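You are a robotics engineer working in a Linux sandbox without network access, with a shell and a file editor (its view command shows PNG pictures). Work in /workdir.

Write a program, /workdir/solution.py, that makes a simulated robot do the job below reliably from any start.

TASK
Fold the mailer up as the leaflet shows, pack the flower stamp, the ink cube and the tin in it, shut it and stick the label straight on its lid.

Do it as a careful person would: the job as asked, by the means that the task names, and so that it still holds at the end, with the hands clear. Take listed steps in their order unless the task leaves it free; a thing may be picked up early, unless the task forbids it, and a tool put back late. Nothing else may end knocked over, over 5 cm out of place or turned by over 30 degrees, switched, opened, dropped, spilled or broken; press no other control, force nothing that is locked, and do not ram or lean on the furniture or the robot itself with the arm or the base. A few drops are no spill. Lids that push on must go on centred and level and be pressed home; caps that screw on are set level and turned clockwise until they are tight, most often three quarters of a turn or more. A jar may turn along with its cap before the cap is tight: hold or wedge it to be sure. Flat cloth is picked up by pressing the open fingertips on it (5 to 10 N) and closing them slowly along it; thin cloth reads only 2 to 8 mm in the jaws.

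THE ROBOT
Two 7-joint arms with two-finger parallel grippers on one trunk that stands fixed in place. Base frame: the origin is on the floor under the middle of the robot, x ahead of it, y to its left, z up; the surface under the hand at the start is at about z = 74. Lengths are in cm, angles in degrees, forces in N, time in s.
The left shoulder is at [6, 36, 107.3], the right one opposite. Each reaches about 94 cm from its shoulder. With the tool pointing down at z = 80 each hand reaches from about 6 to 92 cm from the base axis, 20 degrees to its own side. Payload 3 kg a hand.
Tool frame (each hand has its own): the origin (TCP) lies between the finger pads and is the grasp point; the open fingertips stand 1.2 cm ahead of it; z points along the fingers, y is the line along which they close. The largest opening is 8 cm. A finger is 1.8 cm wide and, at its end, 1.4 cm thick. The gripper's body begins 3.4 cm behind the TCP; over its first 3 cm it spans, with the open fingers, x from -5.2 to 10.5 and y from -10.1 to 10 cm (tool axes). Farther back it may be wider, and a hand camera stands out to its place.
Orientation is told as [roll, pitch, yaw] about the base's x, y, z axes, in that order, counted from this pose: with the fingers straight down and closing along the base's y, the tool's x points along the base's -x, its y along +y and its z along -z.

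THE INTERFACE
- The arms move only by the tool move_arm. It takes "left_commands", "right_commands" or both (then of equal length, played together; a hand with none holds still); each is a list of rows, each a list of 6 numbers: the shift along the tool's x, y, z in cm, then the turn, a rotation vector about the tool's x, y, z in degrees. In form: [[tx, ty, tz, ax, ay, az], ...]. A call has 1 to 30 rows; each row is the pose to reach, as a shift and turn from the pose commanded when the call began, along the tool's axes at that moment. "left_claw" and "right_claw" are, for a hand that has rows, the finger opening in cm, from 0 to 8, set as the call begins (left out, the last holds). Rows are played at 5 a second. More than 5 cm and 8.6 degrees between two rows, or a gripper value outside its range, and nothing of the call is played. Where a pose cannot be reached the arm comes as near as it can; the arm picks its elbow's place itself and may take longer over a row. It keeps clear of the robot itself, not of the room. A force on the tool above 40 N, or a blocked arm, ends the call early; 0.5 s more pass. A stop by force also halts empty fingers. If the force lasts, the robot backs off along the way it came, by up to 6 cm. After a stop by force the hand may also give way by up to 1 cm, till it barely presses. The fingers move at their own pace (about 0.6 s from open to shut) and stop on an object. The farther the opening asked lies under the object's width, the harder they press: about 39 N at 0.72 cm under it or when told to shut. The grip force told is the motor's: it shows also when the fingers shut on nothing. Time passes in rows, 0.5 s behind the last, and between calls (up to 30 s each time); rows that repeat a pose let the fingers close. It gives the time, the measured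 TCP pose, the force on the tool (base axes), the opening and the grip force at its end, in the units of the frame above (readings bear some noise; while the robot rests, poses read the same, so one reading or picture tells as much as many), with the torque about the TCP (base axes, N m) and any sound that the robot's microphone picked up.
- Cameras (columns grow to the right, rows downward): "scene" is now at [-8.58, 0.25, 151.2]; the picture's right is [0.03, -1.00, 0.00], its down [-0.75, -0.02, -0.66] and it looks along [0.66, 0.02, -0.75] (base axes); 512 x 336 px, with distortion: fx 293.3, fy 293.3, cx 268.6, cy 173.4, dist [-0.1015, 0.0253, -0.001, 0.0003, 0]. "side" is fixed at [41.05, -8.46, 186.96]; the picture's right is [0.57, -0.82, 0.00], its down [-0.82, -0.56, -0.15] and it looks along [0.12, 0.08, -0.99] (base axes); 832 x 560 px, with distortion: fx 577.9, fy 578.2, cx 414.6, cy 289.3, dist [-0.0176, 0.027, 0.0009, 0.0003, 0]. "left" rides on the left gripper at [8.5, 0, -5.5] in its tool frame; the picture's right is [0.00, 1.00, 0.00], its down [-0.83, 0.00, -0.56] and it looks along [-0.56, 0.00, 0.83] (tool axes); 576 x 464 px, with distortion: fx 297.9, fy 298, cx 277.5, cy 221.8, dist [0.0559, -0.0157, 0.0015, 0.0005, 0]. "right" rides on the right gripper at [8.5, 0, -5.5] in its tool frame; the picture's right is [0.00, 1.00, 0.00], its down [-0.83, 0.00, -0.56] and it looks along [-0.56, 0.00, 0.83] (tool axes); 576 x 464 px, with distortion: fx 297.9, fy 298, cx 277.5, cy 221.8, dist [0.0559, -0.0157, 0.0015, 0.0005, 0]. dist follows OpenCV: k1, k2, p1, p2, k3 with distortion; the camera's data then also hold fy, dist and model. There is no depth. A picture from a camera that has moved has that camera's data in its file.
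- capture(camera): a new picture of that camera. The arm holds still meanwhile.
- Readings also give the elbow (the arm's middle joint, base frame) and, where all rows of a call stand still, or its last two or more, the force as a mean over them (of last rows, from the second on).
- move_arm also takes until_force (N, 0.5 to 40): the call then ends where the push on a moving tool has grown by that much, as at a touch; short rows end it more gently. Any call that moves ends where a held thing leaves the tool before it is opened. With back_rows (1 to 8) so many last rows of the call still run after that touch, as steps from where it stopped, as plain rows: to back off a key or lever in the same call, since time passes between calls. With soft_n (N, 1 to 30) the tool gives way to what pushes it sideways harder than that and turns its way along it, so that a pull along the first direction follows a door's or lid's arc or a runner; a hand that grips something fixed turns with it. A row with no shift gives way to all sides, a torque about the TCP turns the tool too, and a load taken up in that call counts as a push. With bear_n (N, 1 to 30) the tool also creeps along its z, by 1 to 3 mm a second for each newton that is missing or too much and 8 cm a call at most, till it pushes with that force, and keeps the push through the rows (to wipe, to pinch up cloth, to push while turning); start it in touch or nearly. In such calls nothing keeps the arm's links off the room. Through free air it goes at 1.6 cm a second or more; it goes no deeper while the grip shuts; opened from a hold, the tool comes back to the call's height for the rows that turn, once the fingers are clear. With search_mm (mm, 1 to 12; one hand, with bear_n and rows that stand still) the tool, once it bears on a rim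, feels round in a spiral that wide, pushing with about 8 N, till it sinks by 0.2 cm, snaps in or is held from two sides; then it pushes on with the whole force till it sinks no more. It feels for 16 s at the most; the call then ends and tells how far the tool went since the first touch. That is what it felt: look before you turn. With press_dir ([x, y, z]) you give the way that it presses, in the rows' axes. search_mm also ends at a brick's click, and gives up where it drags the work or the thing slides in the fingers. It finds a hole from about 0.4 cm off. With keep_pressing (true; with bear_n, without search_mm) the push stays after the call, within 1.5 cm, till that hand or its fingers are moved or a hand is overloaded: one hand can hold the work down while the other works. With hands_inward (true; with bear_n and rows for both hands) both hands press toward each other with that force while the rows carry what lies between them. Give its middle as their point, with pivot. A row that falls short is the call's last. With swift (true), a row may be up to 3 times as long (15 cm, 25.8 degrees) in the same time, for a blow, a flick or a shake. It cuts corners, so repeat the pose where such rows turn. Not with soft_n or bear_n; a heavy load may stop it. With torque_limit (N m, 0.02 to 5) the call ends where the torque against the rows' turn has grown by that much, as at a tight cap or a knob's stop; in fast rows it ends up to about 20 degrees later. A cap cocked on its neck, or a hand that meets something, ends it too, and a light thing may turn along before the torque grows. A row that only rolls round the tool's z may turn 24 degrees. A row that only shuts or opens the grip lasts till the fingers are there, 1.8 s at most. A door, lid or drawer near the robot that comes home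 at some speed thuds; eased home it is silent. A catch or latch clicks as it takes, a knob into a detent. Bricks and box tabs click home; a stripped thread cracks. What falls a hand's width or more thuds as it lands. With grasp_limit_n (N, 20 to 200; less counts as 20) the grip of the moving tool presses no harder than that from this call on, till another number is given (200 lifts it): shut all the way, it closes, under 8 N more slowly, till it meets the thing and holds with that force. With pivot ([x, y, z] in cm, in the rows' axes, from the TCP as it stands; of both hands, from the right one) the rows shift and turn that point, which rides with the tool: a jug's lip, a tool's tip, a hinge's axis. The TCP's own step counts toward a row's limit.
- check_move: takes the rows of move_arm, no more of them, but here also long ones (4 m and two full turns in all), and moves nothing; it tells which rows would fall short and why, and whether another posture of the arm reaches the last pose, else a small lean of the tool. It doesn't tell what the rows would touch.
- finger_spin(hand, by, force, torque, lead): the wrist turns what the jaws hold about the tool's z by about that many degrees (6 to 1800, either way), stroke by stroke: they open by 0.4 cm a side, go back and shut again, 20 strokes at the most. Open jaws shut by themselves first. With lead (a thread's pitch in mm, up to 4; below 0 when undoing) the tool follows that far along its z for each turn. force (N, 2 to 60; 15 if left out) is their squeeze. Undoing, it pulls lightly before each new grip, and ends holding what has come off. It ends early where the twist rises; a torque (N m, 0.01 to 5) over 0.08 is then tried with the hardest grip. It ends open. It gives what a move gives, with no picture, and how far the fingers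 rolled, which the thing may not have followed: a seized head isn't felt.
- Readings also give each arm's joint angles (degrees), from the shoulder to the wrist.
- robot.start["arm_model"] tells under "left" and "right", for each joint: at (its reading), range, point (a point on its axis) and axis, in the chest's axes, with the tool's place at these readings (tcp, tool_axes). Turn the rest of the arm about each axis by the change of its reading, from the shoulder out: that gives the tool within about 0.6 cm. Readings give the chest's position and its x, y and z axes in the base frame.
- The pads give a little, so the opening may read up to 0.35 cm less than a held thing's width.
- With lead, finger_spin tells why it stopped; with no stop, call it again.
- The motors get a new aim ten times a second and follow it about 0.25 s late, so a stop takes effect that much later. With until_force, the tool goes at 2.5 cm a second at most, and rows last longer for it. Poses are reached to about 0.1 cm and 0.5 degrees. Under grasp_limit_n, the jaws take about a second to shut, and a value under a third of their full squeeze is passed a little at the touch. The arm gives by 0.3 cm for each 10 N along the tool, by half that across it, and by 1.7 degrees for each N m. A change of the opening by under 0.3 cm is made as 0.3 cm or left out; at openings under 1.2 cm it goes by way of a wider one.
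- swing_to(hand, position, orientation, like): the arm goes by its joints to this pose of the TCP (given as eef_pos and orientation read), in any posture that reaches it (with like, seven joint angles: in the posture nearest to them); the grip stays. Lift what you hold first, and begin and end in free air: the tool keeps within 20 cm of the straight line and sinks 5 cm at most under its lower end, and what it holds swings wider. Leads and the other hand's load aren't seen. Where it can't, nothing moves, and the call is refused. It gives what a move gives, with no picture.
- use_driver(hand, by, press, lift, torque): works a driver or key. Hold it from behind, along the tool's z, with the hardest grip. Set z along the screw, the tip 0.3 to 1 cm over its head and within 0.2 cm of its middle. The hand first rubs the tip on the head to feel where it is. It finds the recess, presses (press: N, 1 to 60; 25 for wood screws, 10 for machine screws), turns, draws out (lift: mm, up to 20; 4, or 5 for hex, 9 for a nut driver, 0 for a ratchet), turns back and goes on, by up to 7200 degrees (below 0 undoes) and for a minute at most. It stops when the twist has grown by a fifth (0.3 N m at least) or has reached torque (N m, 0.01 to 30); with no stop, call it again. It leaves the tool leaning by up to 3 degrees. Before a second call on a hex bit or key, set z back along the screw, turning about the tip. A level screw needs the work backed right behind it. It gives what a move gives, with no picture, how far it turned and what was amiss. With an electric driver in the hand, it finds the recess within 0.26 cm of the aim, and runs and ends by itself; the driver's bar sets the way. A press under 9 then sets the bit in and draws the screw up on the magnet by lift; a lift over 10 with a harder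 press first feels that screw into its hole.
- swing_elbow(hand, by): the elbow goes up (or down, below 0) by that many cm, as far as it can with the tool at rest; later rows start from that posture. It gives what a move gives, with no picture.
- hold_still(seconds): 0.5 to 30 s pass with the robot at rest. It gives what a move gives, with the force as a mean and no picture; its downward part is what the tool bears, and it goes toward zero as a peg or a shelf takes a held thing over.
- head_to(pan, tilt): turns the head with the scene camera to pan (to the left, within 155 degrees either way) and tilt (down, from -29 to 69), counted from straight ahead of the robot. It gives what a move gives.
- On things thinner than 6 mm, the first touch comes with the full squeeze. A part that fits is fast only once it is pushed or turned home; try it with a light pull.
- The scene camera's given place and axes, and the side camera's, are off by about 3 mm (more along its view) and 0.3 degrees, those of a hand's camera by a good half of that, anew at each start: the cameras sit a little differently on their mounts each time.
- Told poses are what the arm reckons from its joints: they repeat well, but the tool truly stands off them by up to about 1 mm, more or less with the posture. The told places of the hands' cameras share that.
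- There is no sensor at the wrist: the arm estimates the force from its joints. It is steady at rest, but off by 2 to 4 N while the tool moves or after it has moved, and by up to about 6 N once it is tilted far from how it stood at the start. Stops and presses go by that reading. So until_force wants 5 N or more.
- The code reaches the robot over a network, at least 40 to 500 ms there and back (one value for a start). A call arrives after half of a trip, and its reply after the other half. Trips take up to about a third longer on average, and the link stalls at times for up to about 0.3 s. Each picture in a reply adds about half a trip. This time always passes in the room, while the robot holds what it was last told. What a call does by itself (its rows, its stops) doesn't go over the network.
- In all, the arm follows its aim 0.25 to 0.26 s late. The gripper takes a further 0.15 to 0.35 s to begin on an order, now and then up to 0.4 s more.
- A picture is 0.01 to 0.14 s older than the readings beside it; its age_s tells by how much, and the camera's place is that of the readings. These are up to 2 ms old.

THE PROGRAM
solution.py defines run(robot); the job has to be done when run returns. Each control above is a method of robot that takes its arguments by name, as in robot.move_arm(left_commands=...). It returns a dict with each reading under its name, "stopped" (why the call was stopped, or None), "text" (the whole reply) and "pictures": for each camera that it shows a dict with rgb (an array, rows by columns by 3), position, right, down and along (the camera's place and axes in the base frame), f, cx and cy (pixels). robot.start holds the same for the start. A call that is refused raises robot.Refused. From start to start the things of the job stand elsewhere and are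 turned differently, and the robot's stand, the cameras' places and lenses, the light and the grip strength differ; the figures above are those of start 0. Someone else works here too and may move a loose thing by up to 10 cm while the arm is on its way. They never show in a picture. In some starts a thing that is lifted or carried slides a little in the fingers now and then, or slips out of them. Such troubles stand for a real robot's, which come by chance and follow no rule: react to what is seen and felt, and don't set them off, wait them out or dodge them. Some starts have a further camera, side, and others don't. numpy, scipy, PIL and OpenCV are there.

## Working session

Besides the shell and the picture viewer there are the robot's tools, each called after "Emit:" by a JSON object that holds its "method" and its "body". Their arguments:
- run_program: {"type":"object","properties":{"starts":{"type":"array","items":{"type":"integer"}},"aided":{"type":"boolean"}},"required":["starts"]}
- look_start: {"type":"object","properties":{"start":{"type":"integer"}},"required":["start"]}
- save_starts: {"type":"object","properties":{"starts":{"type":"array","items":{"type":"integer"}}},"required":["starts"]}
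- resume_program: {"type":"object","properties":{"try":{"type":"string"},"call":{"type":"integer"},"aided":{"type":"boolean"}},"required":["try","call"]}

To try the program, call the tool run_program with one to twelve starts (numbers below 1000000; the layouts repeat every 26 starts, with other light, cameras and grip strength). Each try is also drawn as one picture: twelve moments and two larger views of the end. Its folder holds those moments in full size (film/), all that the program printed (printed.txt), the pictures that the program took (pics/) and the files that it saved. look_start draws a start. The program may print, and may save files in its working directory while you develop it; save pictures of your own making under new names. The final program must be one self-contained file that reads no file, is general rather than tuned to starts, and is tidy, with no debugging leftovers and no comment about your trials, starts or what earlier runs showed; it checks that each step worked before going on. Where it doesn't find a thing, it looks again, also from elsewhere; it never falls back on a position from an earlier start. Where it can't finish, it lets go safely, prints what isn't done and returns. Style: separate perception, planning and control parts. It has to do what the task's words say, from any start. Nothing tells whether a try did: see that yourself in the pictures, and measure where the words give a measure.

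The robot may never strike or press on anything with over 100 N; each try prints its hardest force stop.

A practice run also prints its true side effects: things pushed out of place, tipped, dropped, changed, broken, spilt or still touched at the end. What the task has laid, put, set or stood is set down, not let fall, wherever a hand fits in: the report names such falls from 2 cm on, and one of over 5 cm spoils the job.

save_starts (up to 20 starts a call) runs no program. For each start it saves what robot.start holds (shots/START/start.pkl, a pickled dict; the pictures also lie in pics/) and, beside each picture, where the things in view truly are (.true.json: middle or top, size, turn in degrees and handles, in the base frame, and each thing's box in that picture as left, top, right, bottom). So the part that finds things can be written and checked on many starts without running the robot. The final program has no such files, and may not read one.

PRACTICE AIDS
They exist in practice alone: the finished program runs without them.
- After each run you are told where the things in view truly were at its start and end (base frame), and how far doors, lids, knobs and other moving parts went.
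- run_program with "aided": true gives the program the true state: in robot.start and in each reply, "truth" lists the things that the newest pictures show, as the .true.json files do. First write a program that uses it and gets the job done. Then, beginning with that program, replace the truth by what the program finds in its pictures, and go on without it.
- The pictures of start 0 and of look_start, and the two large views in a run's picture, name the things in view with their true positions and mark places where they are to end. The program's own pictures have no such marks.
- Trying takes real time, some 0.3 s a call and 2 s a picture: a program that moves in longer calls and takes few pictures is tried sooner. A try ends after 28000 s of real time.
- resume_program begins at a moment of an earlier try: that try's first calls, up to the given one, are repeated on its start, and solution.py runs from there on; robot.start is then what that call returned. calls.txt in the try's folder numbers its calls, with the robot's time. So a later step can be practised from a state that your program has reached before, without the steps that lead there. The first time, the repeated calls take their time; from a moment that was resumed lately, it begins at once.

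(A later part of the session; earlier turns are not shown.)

```bash
cd /workdir; sed -n 1,330p src/e_job.py
```

```text
# ---------------------------------------------------------------------------
# Control: the steps of the job
# ---------------------------------------------------------------------------

HOLD = 21.0                 # the force that holds the work down
SPREAD = 60.0               # degrees by which the elbows are swung outward for most steps
FREE_AIR = 10.0             # the height from which an arm may be swung by its joints
CREASE_TIME = 6.0           # a fold sets while it is held


class Job(Dev):
    """Poses given to go() are in the blank's frame, which `box` places on the table."""

    def __init__(self, robot):
        self.arms = Arms(robot)
        self.correction = Pose()                # of the scene camera's pose
        self.room = self.board = self.label = None
        self.box, self.angles = None, {}        # the mailer's pose and folds

    # --- Moving

    def go(self, hand, *poses, **options):
        return self.arms.go(hand, *[self.box @ pose for pose in poses], **options)

    def go_both(self, ways, claws=None):
        self.arms.move({hand: [self.box @ pose for pose in way] for hand, way in ways.items()}, claws)

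    def here(self, hand):
        return self.box.inverse() @ self.arms.aim[hand]

    def aside(self, hand, like=None):
        return waiting_pose(self.box, hand, like or self.here(hand))

    def swing_aside(self, hand, like=None):
        """Takes a hand aside by its joints or, if no way is found for that, by rows."""
        arms, pose = self.arms, self.box @ self.aside(hand, like)
        if not any(arms.swing(hand, pose, arms.limbs[hand].posture(pose, spread)) for spread in (SPREAD, 0, SPREAD / 2)):
            self.go(hand, self.aside(hand))

    def go_aside(self, hand, *poses, like=None, **options):
        """Goes through these poses to the hand's place aside. An arm that winds itself up in free air goes on by its joints."""
        try:
            self.go(hand, *poses, self.aside(hand, like), **options)
        except Trouble:
            if self.here(hand).p[2] < FREE_AIR:
                raise
            print('   UNWIND')  #DEV
            self.swing_aside(hand, like)

    def from_aside(self, hand, *poses, spread=SPREAD, **options):
        """Goes through these poses by way of the hand's place aside, where it turns as the last of them is."""
        self.go_aside(hand, like=poses[-1], **options)
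        self.arms.set_elbow(hand, spread, rise=11 * (self.angles.get('back', 0) > 35))      # over the upright lid
        self.go(hand, *poses, **options)

    def let_go(self, hand):
        self.arms.lift_off(hand)
        self.go_aside(hand, self.here(hand).shifted(10 * Z))

    def draw_back(self):
        """Lets go of any card in the jaws and takes both hands aside, the one that holds the work down last."""
        for hand in sorted(OUTWARD, key=lambda hand: hand in self.arms.pressing):
            if CARD / 2 < self.arms.opening(hand) < 1.2:
                self.arms.grip(hand, 3, grasp_limit_n=200)
            if self.here(hand).p[2] < 20:
                with suppress(Trouble):         # the way up may be barred
                    self.arms.lift_off(hand)
                    self.arms.shift(hand, 10 * Z)
                self.go_aside(hand)

    def persist(self, failure, attempt, worked, tries=3):
        """Makes attempts till a check shows that one has worked."""
        for _ in range(tries):
            try:
                attempt()
            except Trouble:
                self.report()  #DEV
                self.draw_back()
            if worked():
                return
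            print('   RETRY', failure)  #DEV
        raise Trouble(failure)

    # --- Looking

    def view(self, camera):
        picture = self.arms.picture(camera)
        self.keep(camera)  #DEV
        return View(picture, self.correction if camera == 'scene' else Pose())

    def seek(self, name, find):
        """Looks for a thing with the scene camera, turning the head if need be."""
        for head in (None, (15, 50), (-15, 50), (0, 54)):
            if head:
                self.arms.turn_head(*head)
            found = find(self.view('scene'))
            if found:
                return found
        raise Trouble(f'the {name} was not found')

    def refit(self, cameras, guesses=({},)):
        """Reads the mailer's pose anew, with the back wall's lean and the folds that are guessed at. Returns the mismatch."""
        if self.mock(): return self.angles.update(guesses[0]) or 0  #DEV
        free = sorted({*guesses[0], *({'back'} & {*self.angles})})
        self.box, self.angles, mismatch = track_mailer([self.view(camera) for camera in cameras], self.box, self.angles, free, guesses)
        self.compare(free)  #DEV
        return mismatch

    def look(self, *guesses):
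        """Looks at the mailer with the scene camera and, if that doesn't show it well, with all cameras."""
        before = self.box, self.angles
        if self.refit(['scene'], guesses or [{}]) > POOR_FIT:
            self.box, self.angles = before
            self.look_round(*guesses)

    def look_round(self, *guesses):
        self.draw_back()
        self.arms.move(side_views(self.box), {hand: 8 for hand in OUTWARD})
        self.refit(['scene', *OUTWARD], guesses or [{}])

    def seen_folded(self, name, least, expected, failed):
        self.look({name: expected}, {name: failed})
        return self.angles[name] > least

    def survey(self):
        """Finds everything on the table, and sets the scene camera right by what the hand cameras see."""
        arms, apart = self.arms, {hand: [tool((55, 40 * sign, 110), sign * Y)] for hand, sign in OUTWARD.items()}
        arms.move(apart)
        if self.mock(): return self.pretend()  #DEV
        blank = self.seek('blank', find_flat_blank)
        arms.move(side_views(blank))
        self.box = fit_mailer([self.view(hand) for hand in OUTWARD], blank, {}).box
        self.compare()  #DEV
        self.correction = fit_camera(self.view('scene'), self.box)
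        arms.move(apart)
        self.board, self.label = self.seek('board', find_board), self.seek('label', find_fed_label)
        self.room = Room(*find_table_span(self.view('scene')), self.board, self.label)

    def see_board(self):
        if self.mock(): return self.room.set_board(self.board)  #DEV
        self.board = find_board(self.view('scene')) or self.board
        self.room.set_board(self.board)

    # --- Making room

    def clear_board(self):
        """Slides the board aside a little where it lies on the blank or leaves too little room."""
        arms, shift = self.arms, self.room.make_room(self.box)
        if not shift.any():
            return
        on_board = board_hold(self.board)
        on_blank = self.box @ tool((4, 0, CARD + 1), self.box.R.T @ -Y, at=(0, 0, TIP))
        arms.move({'left': [on_board.shifted(14 * Z), on_board.shifted(2 * Z)],
                   'right': [on_blank.shifted(14 * Z), on_blank]}, {'left': 6, 'right': 5})
        with suppress(Trouble):
            arms.press_down('right', 20)
            if not arms.go('left', on_board, step=0.5, until_force=9):
                arms.touch_down('left')
                arms.bear('left', 9, 4)
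                arms.shift('left', shift, step=0.4, bear_n=9)
                self.board = self.board.shifted(shift)
        self.trace(f'board slid {shift}', 'left')  #DEV
        self.draw_back()
        self.look()
        self.see_board()

    # --- Holding the work

    def hold_flap(self, hand):
        """Holds the blank by the flat side flap on the hand's side."""
        if hand not in self.arms.pressing:
            hold = flap_hold(hand)
            self.from_aside(hand, hold.shifted(12 * Z), hold, claw=5.5)
            self.arms.press_down(hand, HOLD)

    def hold_wall(self, hand):
        """Holds the box by pressing on the top of a finished side wall."""
        if hand not in self.arms.pressing:
            hold = wall_hold(hand)
            self.from_aside(hand, off_wall(hand), hold, claw=0)
            self.arms.press_down(hand, HOLD)
            self.trace('wall held', hand)  #DEV

    def leave_wall(self, hand):
        if hand in self.arms.pressing:
            self.arms.lift_off(hand)
            self.go_aside(hand, off_wall(hand))

    def hold_against(self, worker):
        """The other hand holds the work while this one folds its side. The left side is folded first."""
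        self.hold_flap('right') if worker == 'left' else self.hold_wall('left')

    def slide_box(self, hand, goal):
        """Draws the box to a new place by a finished side wall."""
        grip = wall_finger(hand, WIDTH - 0.235, 4.6, across=0)
        outside = grip.shifted(vec(SIDE[hand] * 10, -2, 9))
        self.from_aside(hand, outside, grip.shifted(6 * Z), grip, claw=4)
        self.go(hand, grip, grip, grip, claw=0)
        self.trace('wall taken', hand)  #DEV
        if self.arms.opening(hand) < CARD:
            raise Trouble('the side wall is not in the jaws')
        self.arms.go(hand, goal @ grip.shifted(0.1 * Z), goal @ grip, step=2, swing=4)
        self.box = goal
        self.go(hand, grip, grip, grip, claw=4)
        self.go_aside(hand, grip.shifted(6 * Z), outside)
        self.trace('slid', hand)  #DEV

    def move_box(self, hand, goal):
        def arrived():
            self.look()
            return self.box.near(goal, 2, 5)

        if not self.box.near(goal, 1.5, 4):
            self.persist('the box could not be moved', lambda: self.slide_box(hand, goal), arrived)

    # --- Lifting a flat panel

    def feel_edge(self, hand, on_edge, length, inward, force):
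        """Slides a fingertip along the table against a flat panel's edge till it pushes with that force.
        Returns how far the aim then lies beyond the edge, and its height."""
        arms = self.arms
        touched = arms.touch_down(hand)         # there is no table beside an edge that overhangs it
        floor = self.here(hand).p[2] - TIP if touched else -0.1
        height, out = floor + 0.05, length + 0.5
        self.go(hand, on_edge(length + 0.8, floor + 0.3), on_edge(length + 0.6, floor + 0.1), *[on_edge(out, height)] * 2)
        idle, push = arms.force(hand), 0
        while push < force:
            told = (self.box.inverse() @ arms.pose(hand)).p[2] - TIP
            height += np.clip(floor + 0.03 - told, -0.04, 0.04) + (0.03 if (arms.force(hand) - idle)[2] > 4 else 0)
            out -= 0.25 if push < 3.5 else 0.15
            if out < length - 1.5:
                raise Trouble("a panel's edge was not felt")
            self.go(hand, *[on_edge(out, height)] * 2, step=0.1)
            push = (idle - arms.force(hand)) @ self.box.R @ inward
            if self.mock(): push = (length - out) * 30  #DEV
            else: print(f'   squeeze {length - out:.2f} h{height - floor:.2f} z{(self.box.inverse() @ arms.pose(hand)).p[2] - TIP - floor:.2f} P{push:.0f} Z{(arms.force(hand) - idle)[2]:.0f}')  #DEV
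        self.trace(f'edge beyond {length - out - 0.35:.2f} floor {height:.2f}', hand)  #DEV
        return length - out - 0.35, height

    def lift_edge(self, hand, up, behind, over):
        """Lifts a panel by the edge that the fingertip clings to, as a fingernail would, then folds it from behind."""
        self.go(hand, *up)
        self.trace('64', hand)  #DEV
        self.go(hand, *behind, step=1.5)
        self.trace('behind', hand)  #DEV
        self.go(hand, *over, step=1.5)

    # --- The front and back walls

    def lift_front(self, force):
        arms, (worker, hold, on_edge) = self.arms, front_lift(self.box)
        holder, start = OTHER[worker], on_edge(FRONT + 0.8, 1.0)
        self.trace('to front')  #DEV
        self.go_both({worker: [self.aside(worker, start)], holder: [self.aside(holder, hold)]}, {worker: 0, holder: 0})
        arms.set_elbow(worker, SPREAD)
        arms.set_elbow(holder, SPREAD)
        self.go_both({worker: [start.shifted(vec(0, 1, 7)), start], holder: [hold.shifted(12 * Z), hold]})
        arms.press_down(holder, HOLD)
        self.lift_edge(worker, *edge_ways(on_edge, FRONT, *self.feel_edge(worker, on_edge, FRONT, Y, force), 104))
        arms.wait(3)
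        self.trace('front over', worker)  #DEV
        self.go_aside(worker, self.here(worker).shifted(-6 * Y), start.shifted(7 * Z), like=start, step=3)
        self.let_go(holder)

    def raise_front(self):
        forces = iter((8, 7, 10, 7, 9))
        self.persist('the front wall did not rise', lambda: self.lift_front(next(forces)),
                     lambda: self.seen_folded('front', 40, 55, 10), tries=5)

    def take_front(self, lean):
        """Closes the jaws round the front wall where it leans, which draws the blank under the hand.
        Returns the grip, with the blank lying on the table."""
        grip, ahead = front_grip(lean), -3.7 / np.tan(np.radians(max(self.angles['front'], 40))) * Y
        over = grip.shifted(ahead)
        drawn = min((ahead, ahead / 2, 0 * ahead), key=lambda end: sum(self.room.crowding(self.box @ Pose(v)) for v in (end, end - ahead)))
        low, high = grip.shifted(drawn).backed(-0.7), grip.shifted(drawn + 0.7 * Z)
        self.from_aside('right', over.backed(9), over.backed(4), claw=6)
        self.go('right', over.backed(-0.7), low, step=2)
        self.go('right', *[low] * 4, grip.shifted(drawn), high, high, high, claw=0)
        self.box = self.box @ Pose(drawn)
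        self.trace('pinched', 'right')  #DEV
        if self.arms.opening('right') < CARD / 2:
            raise Trouble('the front wall is not in the jaws')
        self.arms.touch_down('right', 1.8)
        return Pose((*grip.p[:2], self.here('right').p[2]), grip.R)

    def leave_front(self, grip):
        self.go('right', *[grip.shifted(-d * Y) for d in (0, 0.3, 0.7, 1.0, 1.0)], claw=7)
        clear = grip.shifted(-Y).backed(5)
        self.go_aside('right', clear, clear.shifted(vec(3, 0, 5)))
        self.box = self.box @ Pose(0.7 * Y)

    def draw_blank(self, grip, goal):
        frames = [goal] if self.box.near(goal, 5, 8) else self.room.way(self.box, goal)
        self.arms.go('right', *[frame @ grip.shifted(0.4 * Z) for frame in frames], goal @ grip, step=2.5, swing=6)
        self.box = goal
        self.trace('placed', 'right')  #DEV

    def place_blank(self):
        """Draws the blank to the first work place by its front wall."""
        goal = self.room.places()[0]

        def attempt():
            self.trace('to pinch')  #DEV
            grip = self.take_front(0)
            self.draw_blank(grip, goal)
            self.leave_front(grip)

        def arrived():
            self.look({'front': 55})
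            return self.box.near(goal, 4, 10)

        self.persist('the blank could not be drawn into place', attempt, arrived)
        self.see_board()

    def crease_back(self):
        """Carries the base up and over the back wall, which the other hand holds down."""
        arms, grip, hold = self.arms, self.take_front(18), back_hold()
        self.draw_blank(grip, self.room.places()[0])
        self.from_aside('left', hold.shifted(14 * Z), hold, claw=0)
        arms.press_down('left', 12)
        self.trace('pressed')  #DEV
        way = [carried_base(grip, angle) for angle in steps(0, 114, 7)]
        self.go('right', *way, step=2.5)
        arms.wait(CREASE_TIME)
        self.trace('over', 'right')  #DEV
        self.go('right', *way[-2:-6:-1], step=2.5)
        arms.lift_off('left')
```

```bash
cd /workdir; sed -n 331,640p src/e_job.py
```

```text
        self.go_aside('left', hold.shifted(vec(-2, 2, 3)), hold.shifted(vec(-18, 3, 14)))
        self.trace('unpressed')  #DEV
        self.go('right', *way[-6::-1], grip.shifted(0.5 * Z), step=2.5)
        self.trace('down')  #DEV
        self.leave_front(grip.shifted(0.5 * Z))

    def raise_back(self):
        def risen():
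            self.look({'front': 42, 'back': 50}, {'front': 52, 'back': 5})
            return self.angles['back'] > 35

        self.persist('the back wall did not rise', self.crease_back, risen)

    def overfold_front(self):
        """Folds the front wall so far that it springs back to upright."""
        self.hold_flap('left')
        start, away = front_push(25, 0).shifted(-0.7 * Y), front_push(100, 8).shifted(-2 * Y)
        self.trace('to deep front')  #DEV
        self.from_aside('right', righted(start.shifted(5 * Z), 1), start, claw=0)
        self.go('right', *[front_push(a, 0) for a in steps(25, 75, 9)], step=1.5)
        self.go('right', *[front_push(75, opening) for opening in (2, 5, 8, 8)], claw=8)
        self.go('right', *[front_push(a, 8) for a in steps(75, 146, 9)], step=1.5)
        self.arms.wait(CREASE_TIME)
        self.trace('deep front', 'right')  #DEV
        self.go('right', *[front_push(a, 8) for a in steps(146, 100, 12)], away, righted(away.shifted(5 * Z), 1), step=2.5)
        self.go_aside('right', like=behind_tuck(34), claw=0)

    def overfold_back(self):
        self.hold_flap('left')
        start, free = behind_tuck(34).shifted(Y), behind_tuck(55)
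        self.trace('to deep back')  #DEV
        self.from_aside('right', self.aside('right', start).shifted(4 * Z), start.shifted(vec(8, -2, 15)), start.shifted(12 * Z), start, claw=0)
        self.go('right', *[behind_tuck(a) for a in steps(34, 85, 6)], step=3)
        self.go('right', *down_the_back(), step=2.4)
        self.trace('B88', 'right')  #DEV
        self.go('right', *[back_push(a) for a in steps(88, 148, 7.5)], step=1.2)
        self.arms.wait(CREASE_TIME)
        self.trace('deep back', 'right')  #DEV
        self.go('right', *[back_push(a) for a in steps(148, 88, 10)], back_push(88).shifted(1.5 * Y), step=1.5)
        self.go_aside('right', behind_tuck(80).shifted(1.5 * Y), free, free.shifted(vec(2, 0, 11)), free.shifted(vec(20, -5, 12)))
        self.let_go('left')
        self.trace('away')  #DEV

    def stand_walls(self):
        self.persist('the front wall does not stand', self.overfold_front, lambda: self.seen_folded('front', 60, 85, 45))
        self.angles['front'] = 85
        self.persist('the back wall does not stand', self.overfold_back, lambda: self.seen_folded('back', 72, 85, 52))

    # --- The ears

    def crease_ear(self, hand, wall):
        self.trace(f'at {wall} ear', hand)  #DEV
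        self.go(hand, *[ear_push(hand, wall, a) for a in (*steps(-16, 60, 7), *steps(60, 153, 11))], step=1.5)
        self.arms.wait(CREASE_TIME)
        self.trace(f'deep {wall} ear', hand)  #DEV
        self.go(hand, *[ear_push(hand, wall, a) for a in steps(153, 66, 14)], step=1.5)
        self.trace(f'{wall} ear back', hand)  #DEV

    def crease_ears(self, hand):
        s, back, front = SIDE[hand], ear_push(hand, 'back', -16), ear_push(hand, 'front', -16)
        self.hold_against(hand)
        self.from_aside(hand, back.shifted(vec(s * 4, -1, 11)), back.shifted(vec(s * 3, 0, 4)), claw=EAR_OPENING)
        self.go(hand, back, step=2)
        self.crease_ear(hand, 'back')
        self.go_aside(hand, *[righted(self.here(hand).shifted(vec(s * x, y, z)), share)
                              for x, y, z, share in ((2, -1, 5, 0), (2, -6, 8, 0.5), (10, -6, 14, 1))], like=front)
        self.from_aside(hand, front.shifted(vec(s * 8, 0, 11)), front.shifted(8 * Z), front, spread=0)
        self.crease_ear(hand, 'front')
        self.go_aside(hand, self.here(hand).shifted(vec(0, -1, 7)), self.here(hand).shifted(vec(s * 14, -3, 13)))
        if hand == 'left':
            self.right_walls(hand)
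        self.trace('ears done')  #DEV

    def right_walls(self, hand):
        """Pushes the back and front walls upright again, as long as no side wall holds them."""
        out, start = SIDE[hand] * X, behind_wing(hand, 62)
        self.from_aside(hand, start.shifted(5 * out + vec(0, -3, 2)), start.shifted(4 * out), start, claw=8)
        self.go(hand, *[behind_wing(hand, a) for a in (80, 93, 93, 93)], step=1.2)
        self.go(hand, behind_wing(hand, 80), behind_wing(hand, 80).shifted(5 * out), step=2)
        self.go(hand, before_front(hand, 3.5, 9), before_front(hand, 3.5), claw=EAR_OPENING)
        self.go(hand, *[before_front(hand, -0.1)] * 3, before_front(hand, 1.5), step=1.2)
        self.go_aside(hand, before_front(hand, 1.5, 9), before_front(hand, -2, 14).shifted(14 * out))

    def fold_ears(self, hand):
        ears = f'{hand} front ear', f'{hand} back ear'

        def folded():
            self.look(dict.fromkeys(ears, 90), dict.fromkeys(ears, 20))
            return min(self.angles[ear] for ear in ears) > 50

        self.persist(f'the {hand} ears are not folded in', lambda: self.crease_ears(hand), folded)

    # --- The side walls

    def lift_flap(self, hand, force):
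        """Lifts a side flap's inner wall off the table and creases it. The feel of its edge tells the box's place best."""
        s = SIDE[hand]

        def on_edge(out, height):
            return wall_finger(hand, FLAP_EDGE - FLAP + out, height)

        start = on_edge(FLAP + 0.8, 1.0)
        self.from_aside(hand, start.shifted(12 * Z), start, claw=0)
        ways = edge_ways(on_edge, FLAP, *self.feel_edge(hand, on_edge, FLAP, -s * X, force), 128)
        error = (self.box.inverse() @ self.arms.pose(hand)).p[0] - on_edge(FLAP - 0.23, 0).p[0]
        if getattr(self, 'provoke', 0): self.provoke = 0; self.go(hand, on_edge(FLAP - 1.6, self.here(hand).p[2] - TIP), step=0.1); self.trace('provoked', hand); ways = (ways[0][3:], *ways[1:])  #DEV
        self.lift_edge(hand, *ways)
        self.arms.wait(1.5)
        self.trace(f'over, felt {error:.2f}', hand)  #DEV
        over = self.here(hand)
        self.go(hand, over.shifted(vec(s * 3, 0, 0.5)), over.shifted(vec(s * 5, 0, 4.5)), step=2.5)
        self.box = self.box @ Pose(np.clip(error, -0.5, 0.5) * X)
        self.trace('inner up', hand)  #DEV

    def pinch_inner_wall(self, hand, *way):
        if self.go(hand, *way, step=2, until_force=12):
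            raise Trouble('the inner wall is not where it should be')
        self.go(hand, *[way[-1]] * 4, claw=0, grasp_limit_n=20)
        self.trace('pinched', hand)  #DEV
        if self.arms.opening(hand) < CARD / 2:
            raise Trouble('the inner wall is not in the jaws')

    def draw_side_up(self, hand, depth):
        """Draws the outer wall up by the inner wall, which is pinched that deep."""
        self.go(hand, *[inner_grip(hand, a, depth) for a in (*steps(4, 30, 4), *steps(30, 88, 6))])
        self.arms.wait(2)
        self.trace('88', hand)  #DEV
        if self.arms.opening(hand) < CARD / 2:
            raise Trouble('the inner wall slipped out of the jaws')
        self.go(hand, *[inner_grip(hand, 88, depth)] * 3, claw=4.8, grasp_limit_n=200)
        self.go(hand, wall_finger(hand, 6.5, 14, 4.8), wall_finger(hand, 13.5, 13.5, 4.8, 20), step=2.5)
        self.trace('free', hand)  #DEV

    def raise_by_inner_wall(self, hand):
        grip = inner_grip(hand, 4, PINCH)
        over = grip.shifted(SIDE[hand] * 1.2 * X)
        self.go(hand, over.backed(4.5), over.backed(4.5), claw=7)
        self.pinch_inner_wall(hand, over, grip)
        self.draw_side_up(hand, PINCH)

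    def raise_buckled_side(self, hand):
        """The inner wall has bent the wrong way and sticks out level. It is pinched from the side and bent upright."""
        first, *way = unbending_way(hand)
        self.from_aside(hand, righted(first.backed(5).shifted(6 * Z), 0.5), first.backed(5), claw=8)
        self.pinch_inner_wall(hand, first)
        self.go(hand, *way, step=1)
        self.arms.wait(3)
        self.trace('unbent', hand)  #DEV
        self.draw_side_up(hand, DEEP_PINCH)

    def raise_side(self, hand):
        outer, inner, forces = f'{hand} outer', f'{hand} inner', iter((7, 5.5, 9, 7, 11))

        def attempt():
            self.hold_against(hand)
            bend = self.angles.get(inner, 0)
            if bend < -25:
                self.raise_buckled_side(hand)
            else:
                self.lift_flap(hand, next(forces)) if bend < 40 else self.go_aside(hand, like=inner_grip(hand, 4, PINCH))
                self.raise_by_inner_wall(hand)
            self.angles.update({outer: 50, inner: 52})

        def stands():
            return self.angles.get(outer, 0) > 30 and self.angles[inner] > 25

        def risen():
            if not stands():
                self.look(*[{outer: a, inner: b} for a, b in ((0, 5), (0, 66), (45, 55), (55, -58))])
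            return stands()

        self.persist(f'the {hand} side did not rise', attempt, risen, tries=5)

    def roll_side(self, hand):
        """One finger holds the outer wall up, the other folds the inner wall down; then they squeeze both."""
        self.hold_against(hand)
        self.arms.set_elbow(hand, SPREAD)
        self.go(hand, behind_side(hand, 20, 9, 5.0, 40), behind_side(hand, 17, 3.9, 5.0, 40), claw=5.0, step=3, grasp_limit_n=200)
        self.go(hand, side_push(hand, 45), step=1)
        self.go(hand, *[side_push(hand, a) for a in steps(45, 90, 8)])
        self.trace('raised 90', hand)  #DEV
        self.go(hand, behind_side(hand, WIDTH, 5.0, 5.0), swing=4)
        self.trace('upright', hand)  #DEV
        self.go(hand, behind_side(hand, WIDTH, 3.8, 5.0), step=0.4)
        self.trace('down', hand)  #DEV
        for opening, height in ((4.0, 3.2), (3.2, 2.8), (2.4, 2.55), (1.6, 2.4), (0.9, 2.4)):
            self.go(hand, behind_side(hand, WIDTH, height, opening), claw=opening)
        self.trace('rolled', hand)  #DEV
        self.go(hand, behind_side(hand, WIDTH, 1.85, 0.9), step=0.1)

    def rock_side(self, hand, clicks):
        """With the double wall between the fingers, rocks the hand till so many clicks have been heard."""
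        arms = self.arms
        arms.bear(hand, 20, 6)
        self.trace('pressed', hand)  #DEV
        for rock in (6, 8, 10):
            arms.bear(hand, 12, 6)
            for degrees, swing in ((rock, 0.4), (-rock, 1.5)):
                pose = self.here(hand)
                self.go(hand, pose.turned(pose @ vec(0, 0, -PALM), Y, -SIDE[hand] * degrees), swing=swing, bear_n=12)
                self.trace(f'rocked {degrees}', hand)  #DEV
            arms.bear(hand, 12, 8, claw=0, grasp_limit_n=20)
            self.trace('squeezed', hand)  #DEV
            if self.mock(): arms.clicks += 2  #DEV
            if arms.clicks >= clicks:
                break
            arms.bear(hand, 12, 5, claw=0.9)
        self.go(hand, *[self.here(hand)] * 3, claw=3, grasp_limit_n=200)
        arms.lift_off(hand)
        self.go_aside(hand, self.here(hand).shifted(6 * Z), self.here(hand).shifted(vec(SIDE[hand] * 8, -3, 10)))
        self.trace('released', hand)  #DEV

    def lock_side(self, hand):
        """Rolls a raised side over its ears till both of its tabs have clicked into the base."""
        outer, top, inner, clicks = f'{hand} outer', f'{hand} top', f'{hand} inner', self.arms.clicks + 2

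        def attempt():
            self.roll_side(hand)
            self.rock_side(hand, clicks)

        def locked():
            if self.arms.clicks >= clicks:
                self.angles.update({outer: 90, top: 90, inner: 90, 'front': 88})
                return True
            self.look({outer: 60, top: 30, inner: 70}, {outer: 90, top: 90, inner: 90})
            return False

        self.persist(f'the {hand} side did not lock', attempt, locked, tries=4)

    def fold_side(self, hand):
        self.fold_ears(hand)
        self.raise_side(hand)
        self.lock_side(hand)
        self.let_go('right') if hand == 'left' else self.leave_wall('left')
        self.look()

    # --- Packing

    def see_item(self, name, near, reach):
        if self.mock(): return self.true_item(name)  #DEV
        item = find_item(self.view('left'), name, near, reach)
        self.compare_item(name, item)  #DEV
        return item

    def locate(self, name, middle):
        """Looks for a thing outside the box, from over that point and then from other places round it."""
        for shift in ((0, 0), (0, -12), (-10, 6), (8, -6), (0, 12)):
            near = vec(*middle[:2] + shift, BOARD_TOP)
            self.arms.go('left', searching_pose(near, self.box))
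            self.arms.set_elbow('left', SPREAD - 5)
            item = self.see_item(name, near, 24)
            if item and not over_base(self.box.inverse() @ item.p):
                return item
        return None

    def has(self, name):
        return abs(self.arms.opening('left') - ITEMS[name].width) < 0.6

    def take(self, name, item, crosswise):
        """Takes a thing by its top, after a last look from close by. Returns whether the jaws have it."""
        arms, clear = self.arms, 10
        for _ in range(4):
            grip = item_grip(name, item, crosswise)
            arms.go('left', grip.shifted(clear * Z), grip.shifted(5 * Z), grip.shifted(3 * Z), claw=min(ITEMS[name].width + 2.6, 8))
            self.trace('hover', 'left')  #DEV
            expected, item = item, self.see_item(name, item.p, 13)
            if item is None or self.room.crowds_hand(self.box, item):
                break
            if np.linalg.norm(item.p - expected.p) < 0.8:
                grip = grip.shifted(item.p - expected.p)
                if not arms.go('left', grip.shifted(2.2 * Z), grip, step=0.5, until_force=9):
                    arms.go('left', *[grip] * 3, claw=0)
                    self.trace('gripped', 'left')  #DEV
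                    if self.has(name):
                        return True
                    arms.go('left', *[grip] * 3, claw=8)
                break
            clear = 6
            arms.shift('left', 3 * Z)
        arms.shift('left', 8 * Z)
        return False

    def set_in(self, name):
        """Sets the thing in the jaws into the box. Returns the place where it slipped out of them, if it did."""
        low, raised = in_box(name), self.here('left').shifted(3 * Z)
        over = low.shifted(vec(0, -0.8, 6.5))
        past_wing = raised.shifted(min(-25.5 - raised.p[0], 0) * X) if raised.p[1] > -3 else raised

        def carry(*poses, step):
            if self.has(name):
                self.go('left', *poses, step=step, loaded=True)

        carry(raised, past_wing, beside_box(4.5), step=3)
        self.trace('beside', 'left')  #DEV
        self.refit(['scene'])
        carry(beside_box(8.5).shifted(5 * X), Pose((over.p[0], min(over.p[1], -3.5), over.p[2]), over.R), over, step=2.5)
        carry(low.shifted(2 * Z), step=2.5)
        slipped = None if self.has(name) else self.arms.aim['left'].p
        if slipped is None:
            self.go('left', low, step=0.5, until_force=8)
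            self.go('left', *[self.here('left')] * 4, claw=self.arms.opening('left') + 1.0)
        self.trace('opened' if slipped is None else 'SLIPPED', 'left')  #DEV
        self.go('left', self.here('left').shifted(3 * Z), step=1)
        now = self.here('left')
        if now.p[0] > -20 and now.p[1] > -5:
            self.go('left', Pose((*now.p[:2], 9.5), now.R), Pose((now.p[0], -3.5, 11), over.R), step=3)
            self.go('left', beside_box(12))
        return slipped

    def pack_item(self, name):
```

```bash
cd /workdir; sed -n 641,921p src/e_job.py; cat src/z_final.py src/z_run.py src/_head.py
```

```text
        """Returns whether the thing could be packed. A neighbour may be in a finger's way, so a second grip is tried."""
        slipped, misses = None, 0
        for _ in range(6):
            self.trace('to ' + name)  #DEV
            item = self.locate(name, self.board.p if slipped is None else slipped)
            if item is None:
                if slipped is not None and over_base(self.box.inverse() @ slipped):
                    return True     # it slipped over the box and lies nowhere outside it
                raise Trouble(f'the {name} was not found')
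            if self.room.crowds_hand(self.box, item):
                self.go('left', self.aside('left').shifted(10 * Z))
                self.move_box('right', self.room.packing_place(self.box, item.p[None, :2]))
            if self.take(name, item, crosswise=misses % 2):
                slipped = self.set_in(name)
                if slipped is None:
                    return True
            elif (misses := misses + 1) > 2:
                break
        return False

    # --- The lid

    def sweep_wing(self, hand):
        """Sweeps a wing of the upright lid inward from the side, far enough to spring back square."""
        s, start, end = SIDE[hand], wing_push(hand, -25), wing_push(hand, 85)
        self.hold_wall(OTHER[hand])
        self.trace('to wing', hand)  #DEV
        self.from_aside(hand, start.shifted(vec(s * 5, -2, 8)), start.shifted(s * 4 * X), start, spread=0, claw=0)
        self.go(hand, *[wing_push(hand, a) for a in steps(-25, 155, 6)], step=1.5)
        self.arms.wait(CREASE_TIME)
        self.trace('wing 155', hand)  #DEV
        self.go(hand, *[wing_push(hand, a) for a in steps(155, 85, 14)], end.shifted(s * 3 * X), step=1.5)
        self.go_aside(hand, end.shifted(vec(s * 6, -2, 7)))
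        self.leave_wall(OTHER[hand])
        self.trace('wing done', hand)  #DEV

    def fold_wing(self, hand):
        wing = f'{hand} wing'

        def folded():
            self.look_round({wing: 85, 'lid': 0}, {wing: 25, 'lid': 0})
            return self.angles[wing] > 70

        self.persist(f"the lid's {wing} is not folded in", lambda: self.sweep_wing(hand), folded)

    def open_lid(self):
        """Stands a half shut lid up again, so that its tuck flap can be folded anew."""
        start, *way = opening_way('left', self.angles['lid'], self.angles['tuck'])
        self.hold_wall('right')
        self.from_aside('left', start.shifted(vec(-10, 5, 12)), start.shifted(5 * Z), start, claw=0)
        self.trace('before tuck', 'left')  #DEV
        if getattr(self, 'watch', 0): self.verbose(6)  #DEV
        self.go('left', *way, step=1.2)
        self.arms.wait(CREASE_TIME)
        self.verbose(0); self.trace('opened', 'left')  #DEV
        self.go('left', *way[-2:-7:-1], way[-7].shifted(vec(0, -1, 4.5)), step=2)
        self.look_round(*[{'lid': a, 'tuck': b} for a, b in ((10, 45), (10, 5), (40, 45))])

    def fold_tuck(self):
        lid, tuck = self.angles['lid'], self.angles['tuck']
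        self.trace('to lid', 'left')  #DEV
        if tuck < 20:
            (start, *tilt), onto_edge = tilting_ways('left', tuck)
            self.from_aside('left', start.shifted(vec(-14, -3, 5)), start.shifted(5 * Z), start, claw=0)
            self.go('left', *tilt)
            self.trace('lid 27', 'left')  #DEV
        else:
            onto_edge = [on_tuck('left', lid, tuck, 16)]
            start = onto_edge[0].backed(2)
            self.from_aside('left', start.shifted(vec(-14, 0, 3)), start.shifted(3 * Z), start, claw=0)
        self.go('left', *onto_edge, step=0.3, swing=2)
        self.trace('on edge', 'left')  #DEV
        if getattr(self, 'watch', 0) and tuck >= 20: self.verbose(5)  #DEV
        self.go('left', *creasing_way('left', min(tuck, 85)), step=0.5, swing=3)
        self.verbose(0); self.trace('creased', 'left')  #DEV

    def check_tuck(self):
        if self.mock(): return  #DEV
        folded, *unfolded = [{'lid': lid, 'tuck': tuck} for lid, tuck in ((13, 96), (36, 2), (8, 2), (60, 40))]
        if likeliest(self.view('scene'), self.box, self.angles, [folded, *unfolded]) != folded:
            raise Trouble('the tuck flap has slipped off the fingertips')

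    def lower_lid(self):
        """Lowers the lid by its folded tuck flap, till the flap is well inside the front wall."""
        folding, leading, passing = tucking_ways('left')
        self.check_tuck()
        self.go('left', *folding, step=0.6, swing=5)
        self.trace('lid 46', 'left')  #DEV
        for pose in leading:            # the flap follows the finger a little late
            if getattr(self, 'spoil', 0): pose = pose.shifted(-1.2 * Y)  #DEV
            self.go('left', pose, step=0.5)
            self.trace('lower', 'left')  #DEV
        if getattr(self, 'spoil', 0): passing = [p.shifted(-1.2 * Y) for p in passing]; self.spoil = 0  #DEV
        self.go('left', *passing[:2], step=0.3)
        self.trace('passed', 'left')  #DEV
        if self.go('left', *passing[2:], step=0.3, until_force=14):
            raise Trouble('the tuck flap stands on the front wall')
        self.trace('deep', 'left')  #DEV

    def hand_over_lid(self):
        """Moves the hand that held the side wall onto the lid, so that the other can let go of it."""
        held, tucking = self.here('right'), self.here('left')
        self.go('right', held.shifted(vec(0.6, 0, 1.1)), held.shifted(vec(1.8, 0, 2.2)), step=1)
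        self.go('right', held.shifted(vec(1.8, 2, 6)), on_lid('right', 72).shifted(2.5 * Z), on_lid('right', 72), on_lid('right', 78), step=2)
        self.trace('on lid', 'right')  #DEV
        self.go_aside('left', *[tucking.shifted(v) for v in ((0, -0.5, 2), (-1, 0, 6), (-5, 7, 11))])

    def press_lid(self):
        self.go('right', *[on_lid('right', angle) for angle in steps(78, 86, 2)])
        self.trace('lid 86', 'right')  #DEV
        self.arms.bear('right', 12, 10)
        self.arms.hold_down('right', 12)
        self.arms.wait(CREASE_TIME)
        self.trace('lid pressed', 'right')  #DEV
        self.let_go('right')
        self.trace('shut', 'right')  #DEV

    def shut_lid(self):
        def attempt():
            lid, tuck = self.angles['lid'], self.angles.setdefault('tuck', 0)
            if lid > 60 and tuck > 85:          # the flap is inside, but the lid has risen again
                self.from_aside('right', on_lid('right', 55).shifted(vec(6, 0, 6)), *[on_lid('right', a) for a in steps(50, 78, 5)], claw=0)
            else:
                if lid > 22:
                    self.open_lid()
                self.hold_wall('right')
                self.fold_tuck()
                self.lower_lid()
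                self.hand_over_lid()
            self.press_lid()

        def shut():
            self.angles['back'] = 90
            self.look_round(*[{'lid': a, 'tuck': b} for a, b in ((90, 90), (68, 105), (50, 52), (10, 3))])
            return self.angles['lid'] > 80

        self.persist('the lid does not stay shut', attempt, shut, tries=4)

    # --- The label

    def see_label(self):
        """Looks at the label on its feeder from close by."""
        for height, slant in ((14, 15), (22, 25), (18, 5)):
            self.arms.go('right', looking(self.label.p, vec(-0.5, -1, 0), height, slant))
            self.arms.set_elbow('right', 0)
            if self.mock(): return self.true_item('label')  #DEV
            label = find_label(self.view('right'), self.label)
            self.compare_item('label', label)  #DEV
            if label:
                return label
        raise Trouble('the label was not found')

    def reach_label(self, label, grasp):
        """Brings the open jaws round the label's free end from the front. Returns whether the arm got there."""
        arms, hand, skew = self.arms, grasp.hand, grasp.skew
        if hand == 'left':
            arms.go('right', tool((50, -62, 108), -X))
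            arms.set_elbow('left', 0)
        arms.grip(hand, 2.6)
        if not arms.swing(hand, label_swings(label, self.box, skew)[0], grasp.pinching):
            return False
        self.items = ['label']; self.trace('swung', hand)  #DEV
        before = label_pinch(label, skew, 2.2, -5.6), label_pinch(label, skew, 0.2, -5.1)
        try:
            arms.go(hand, *before, step=2.5)
            arms.go(hand, label_pinch(label, skew, 0.2), label_pinch(label, skew, 0.95), step=0.8)
        except Trouble:
            arms.go(hand, before[0], before[0].shifted(12 * Z))
            return False
        self.trace('at label', hand)  #DEV
        return True

    def peel_label(self, label, grasp):
        """Peels the label off its feeder and brings it over the lid. Returns whether it has left the feeder."""
        arms, hand, over_lid = self.arms, grasp.hand, label_swings(label, self.box, grasp.skew)[1]
        arms.go(hand, *[arms.aim[hand]] * 4, claw=0)
        self.trace('pinched', hand)  #DEV
        arms.go(hand, *[label_peel(label, grasp.skew, length) for length in steps(0, 5.8, 0.38)])
        arms.shift(hand, 8 * Z, step=2)
        self.trace('peeled', hand)  #DEV
        arms.travel(hand, over_lid, grasp.laying)
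        if self.mock(): return True  #DEV
        left_behind = find_fed_label(self.view('scene'))
        return not (left_behind and left_behind.near(label, 2, 15))

    def fetch_label(self):
        """Returns the grasp by which the label then hangs over the lid."""
        choice = 0
        for _ in range(5):
            self.go_both({hand: [self.aside(hand)] for hand in OUTWARD})
            label = self.see_label()
            grasp = label_grasps(self.arms.limbs, label, self.box)[choice]
            self.mock() or print('   grasp', grasp[:3])  #DEV
            if not self.reach_label(label, grasp):
                choice += 1
            elif self.peel_label(label, grasp):
                return grasp
            print('   RETRY label')  #DEV
            self.swing_aside(grasp.hand, like=tool(Z, -Y))
        raise Trouble('the label could not be taken off its feeder')

    def lay_label(self, grasp):
        """Lays the label on the lid from its far end on. The other hand pins it while the first lets go, then presses it on."""
        arms, hand, skew, other = self.arms, grasp.hand, grasp.skew, OTHER[grasp.hand]
        s, pin = SIDE[other], label_pin(other)
        low = THICK * np.sin(np.radians(LABEL_LEAN)) + 0.25 + 0.01 * abs(skew)
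        self.go(hand, label_laid(skew, 6).shifted(Z), step=2)
        self.trace('over lid', hand)  #DEV
        self.go(hand, *[label_laid(skew, height) for height in steps(6, low, 0.28)])
        self.trace('laid', hand)  #DEV
        self.from_aside(other, pin.shifted(vec(s * 12, 3, 6)), pin, claw=0)
        arms.press_down(other, 8)
        self.trace('pinned', other)  #DEV
        free = label_laid(skew, low).shifted(0.45 * Z)
        self.go(hand, free, free, free, claw=1.2)
        self.go(hand, free.shifted(-3.5 * Y), step=0.4)
        self.trace('drawn', hand)  #DEV
        self.go(hand, free.shifted(vec(0, -4.5, 3.5)), free.shifted(vec(-s * 3, -3, 7)))
        self.swing_aside(hand, like=tool(Z, -Y))
        arms.lift_off(other)
        for y in (2.7, 0, -2.7):
            dab = tool((LABEL_X, y, LID_TOP + 1), -Y, at=(0, 0, TIP))
            self.go(other, dab.shifted(1.5 * Z), dab, claw=2)
            arms.touch_down(other, 1.8)
            arms.bear(other, 10, 4)
            self.trace('dabbed', other)  #DEV
            arms.lift_off(other)

    def check_label(self, hand):
        place = self.box @ Pose((LABEL_X, 0, LID_TOP))
        for height in (12, 20):
            self.go(hand, looking(vec(LABEL_X, 0, LID_TOP), -Y, height, 22), claw=8)
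            if self.mock(): return  #DEV
            label = find_label(self.view(hand), place)
            self.compare_item('label', label); self.trace('stuck', hand); print('   label at', label and ((place.inverse() @ label).p, (place.inverse() @ label).yaw))  #DEV
            if label and label.near(place, 2, 8):
                return
        raise Trouble('the label is not seen straight on the lid')

    # --- The whole job

    def fold_mailer(self):
        self.survey()
        self.clear_board()
        self.raise_front()
        self.place_blank()
        self.raise_back()
        self.stand_walls()
        self.fold_side('left')
        self.move_box('left', self.room.places()[1])
        self.fold_side('right')

    def pack(self):
        self.move_box('right', self.room.packing_place(self.box, self.room.items))
        self.items = list(ITEMS)  #DEV
        for name in [name for name in ITEMS if not self.pack_item(name)]:       # its neighbours are out of the way by now
            if not self.pack_item(name):
                raise Trouble(f'the {name} could not be packed')
        self.items = 0  #DEV
        self.go_aside('left')
        self.look()

    def shut(self):
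        self.move_box('right', self.room.places()[1])
        self.fold_wing('right')
        self.fold_wing('left')
        self.shut_lid()

    def stick_label(self):
        grasp = self.fetch_label()
        self.lay_label(grasp)
        self.check_label(OTHER[grasp.hand])

    def give_up(self):
        """Sets down what the left hand may carry, and takes both hands off the work."""
        arms = self.arms
        if any(self.has(name) for name in ITEMS) and arms.gripping('left'):
            arms.shift('left', (TABLE + 1.9 - arms.aim['left'].p[2]) * Z, step=0.5, until_force=8)
            arms.grip('left', arms.opening('left') + 1.5)
        if self.box is not None:
            self.draw_back()


def run(robot):
    job = Job(robot)
    steps_left = {'fold the mailer': job.fold_mailer, 'pack it': job.pack, 'shut it': job.shut, 'stick the label on': job.stick_label}
    try:
        for name, step in list(steps_left.items()):
            step()
            del steps_left[name]
    except (Trouble, robot.Refused) as trouble:
        print(f'Stopped: {trouble}. Not done: {", ".join(steps_left)}.')
        with suppress(Trouble, robot.Refused):
            job.give_up()
    else:
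        print('The mailer is folded, packed, shut and labelled.')


def run(robot):
    job = Job(robot)
    if job.mock(): robot.job, robot.outlines = job, mailer_outlines
    try:
        stages = STAGES[None]
        m = robot.T['mailer'] if job.mock() else things(robot.start).get('mailer')
        for n, c in CENTRES.items():
            if m and np.hypot(*np.subtract(m['centre'][:2], c[:2])) < 0.3 and abs(m['yaw'] - c[2]) < 2: stages = STAGES.get(n, stages)
        if not job.mock() and robot.start['t'] > 1: stages = STAGES[min((k for k in STAGES if type(k) is float), key=lambda k: abs(k - robot.start['t']))]
        for stage in stages:
            job.mock() or print('==', stage[:30], 'call', job.arms.calls)
            job.mock() or job.save(stage)
            exec(stage[1:], globals(), dict(job=job)) if stage[0] == '!' else eval('job.' + stage + ('' if stage.endswith(')') else '()'))
    except Exception:
        job.report()
    job.mock() or print('== end call', job.arms.calls)
"""Folds a mailer up, packs three things in it, shuts it and sticks a label on its lid.

The parts, in this order: geometry and a model of the blank; perception (finding things in pictures); planning
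(where to work, the arms' postures, the hands' poses); control (the arms, and the steps of the job with their checks).
Lengths are in cm, angles in degrees, forces in N.
"""
```

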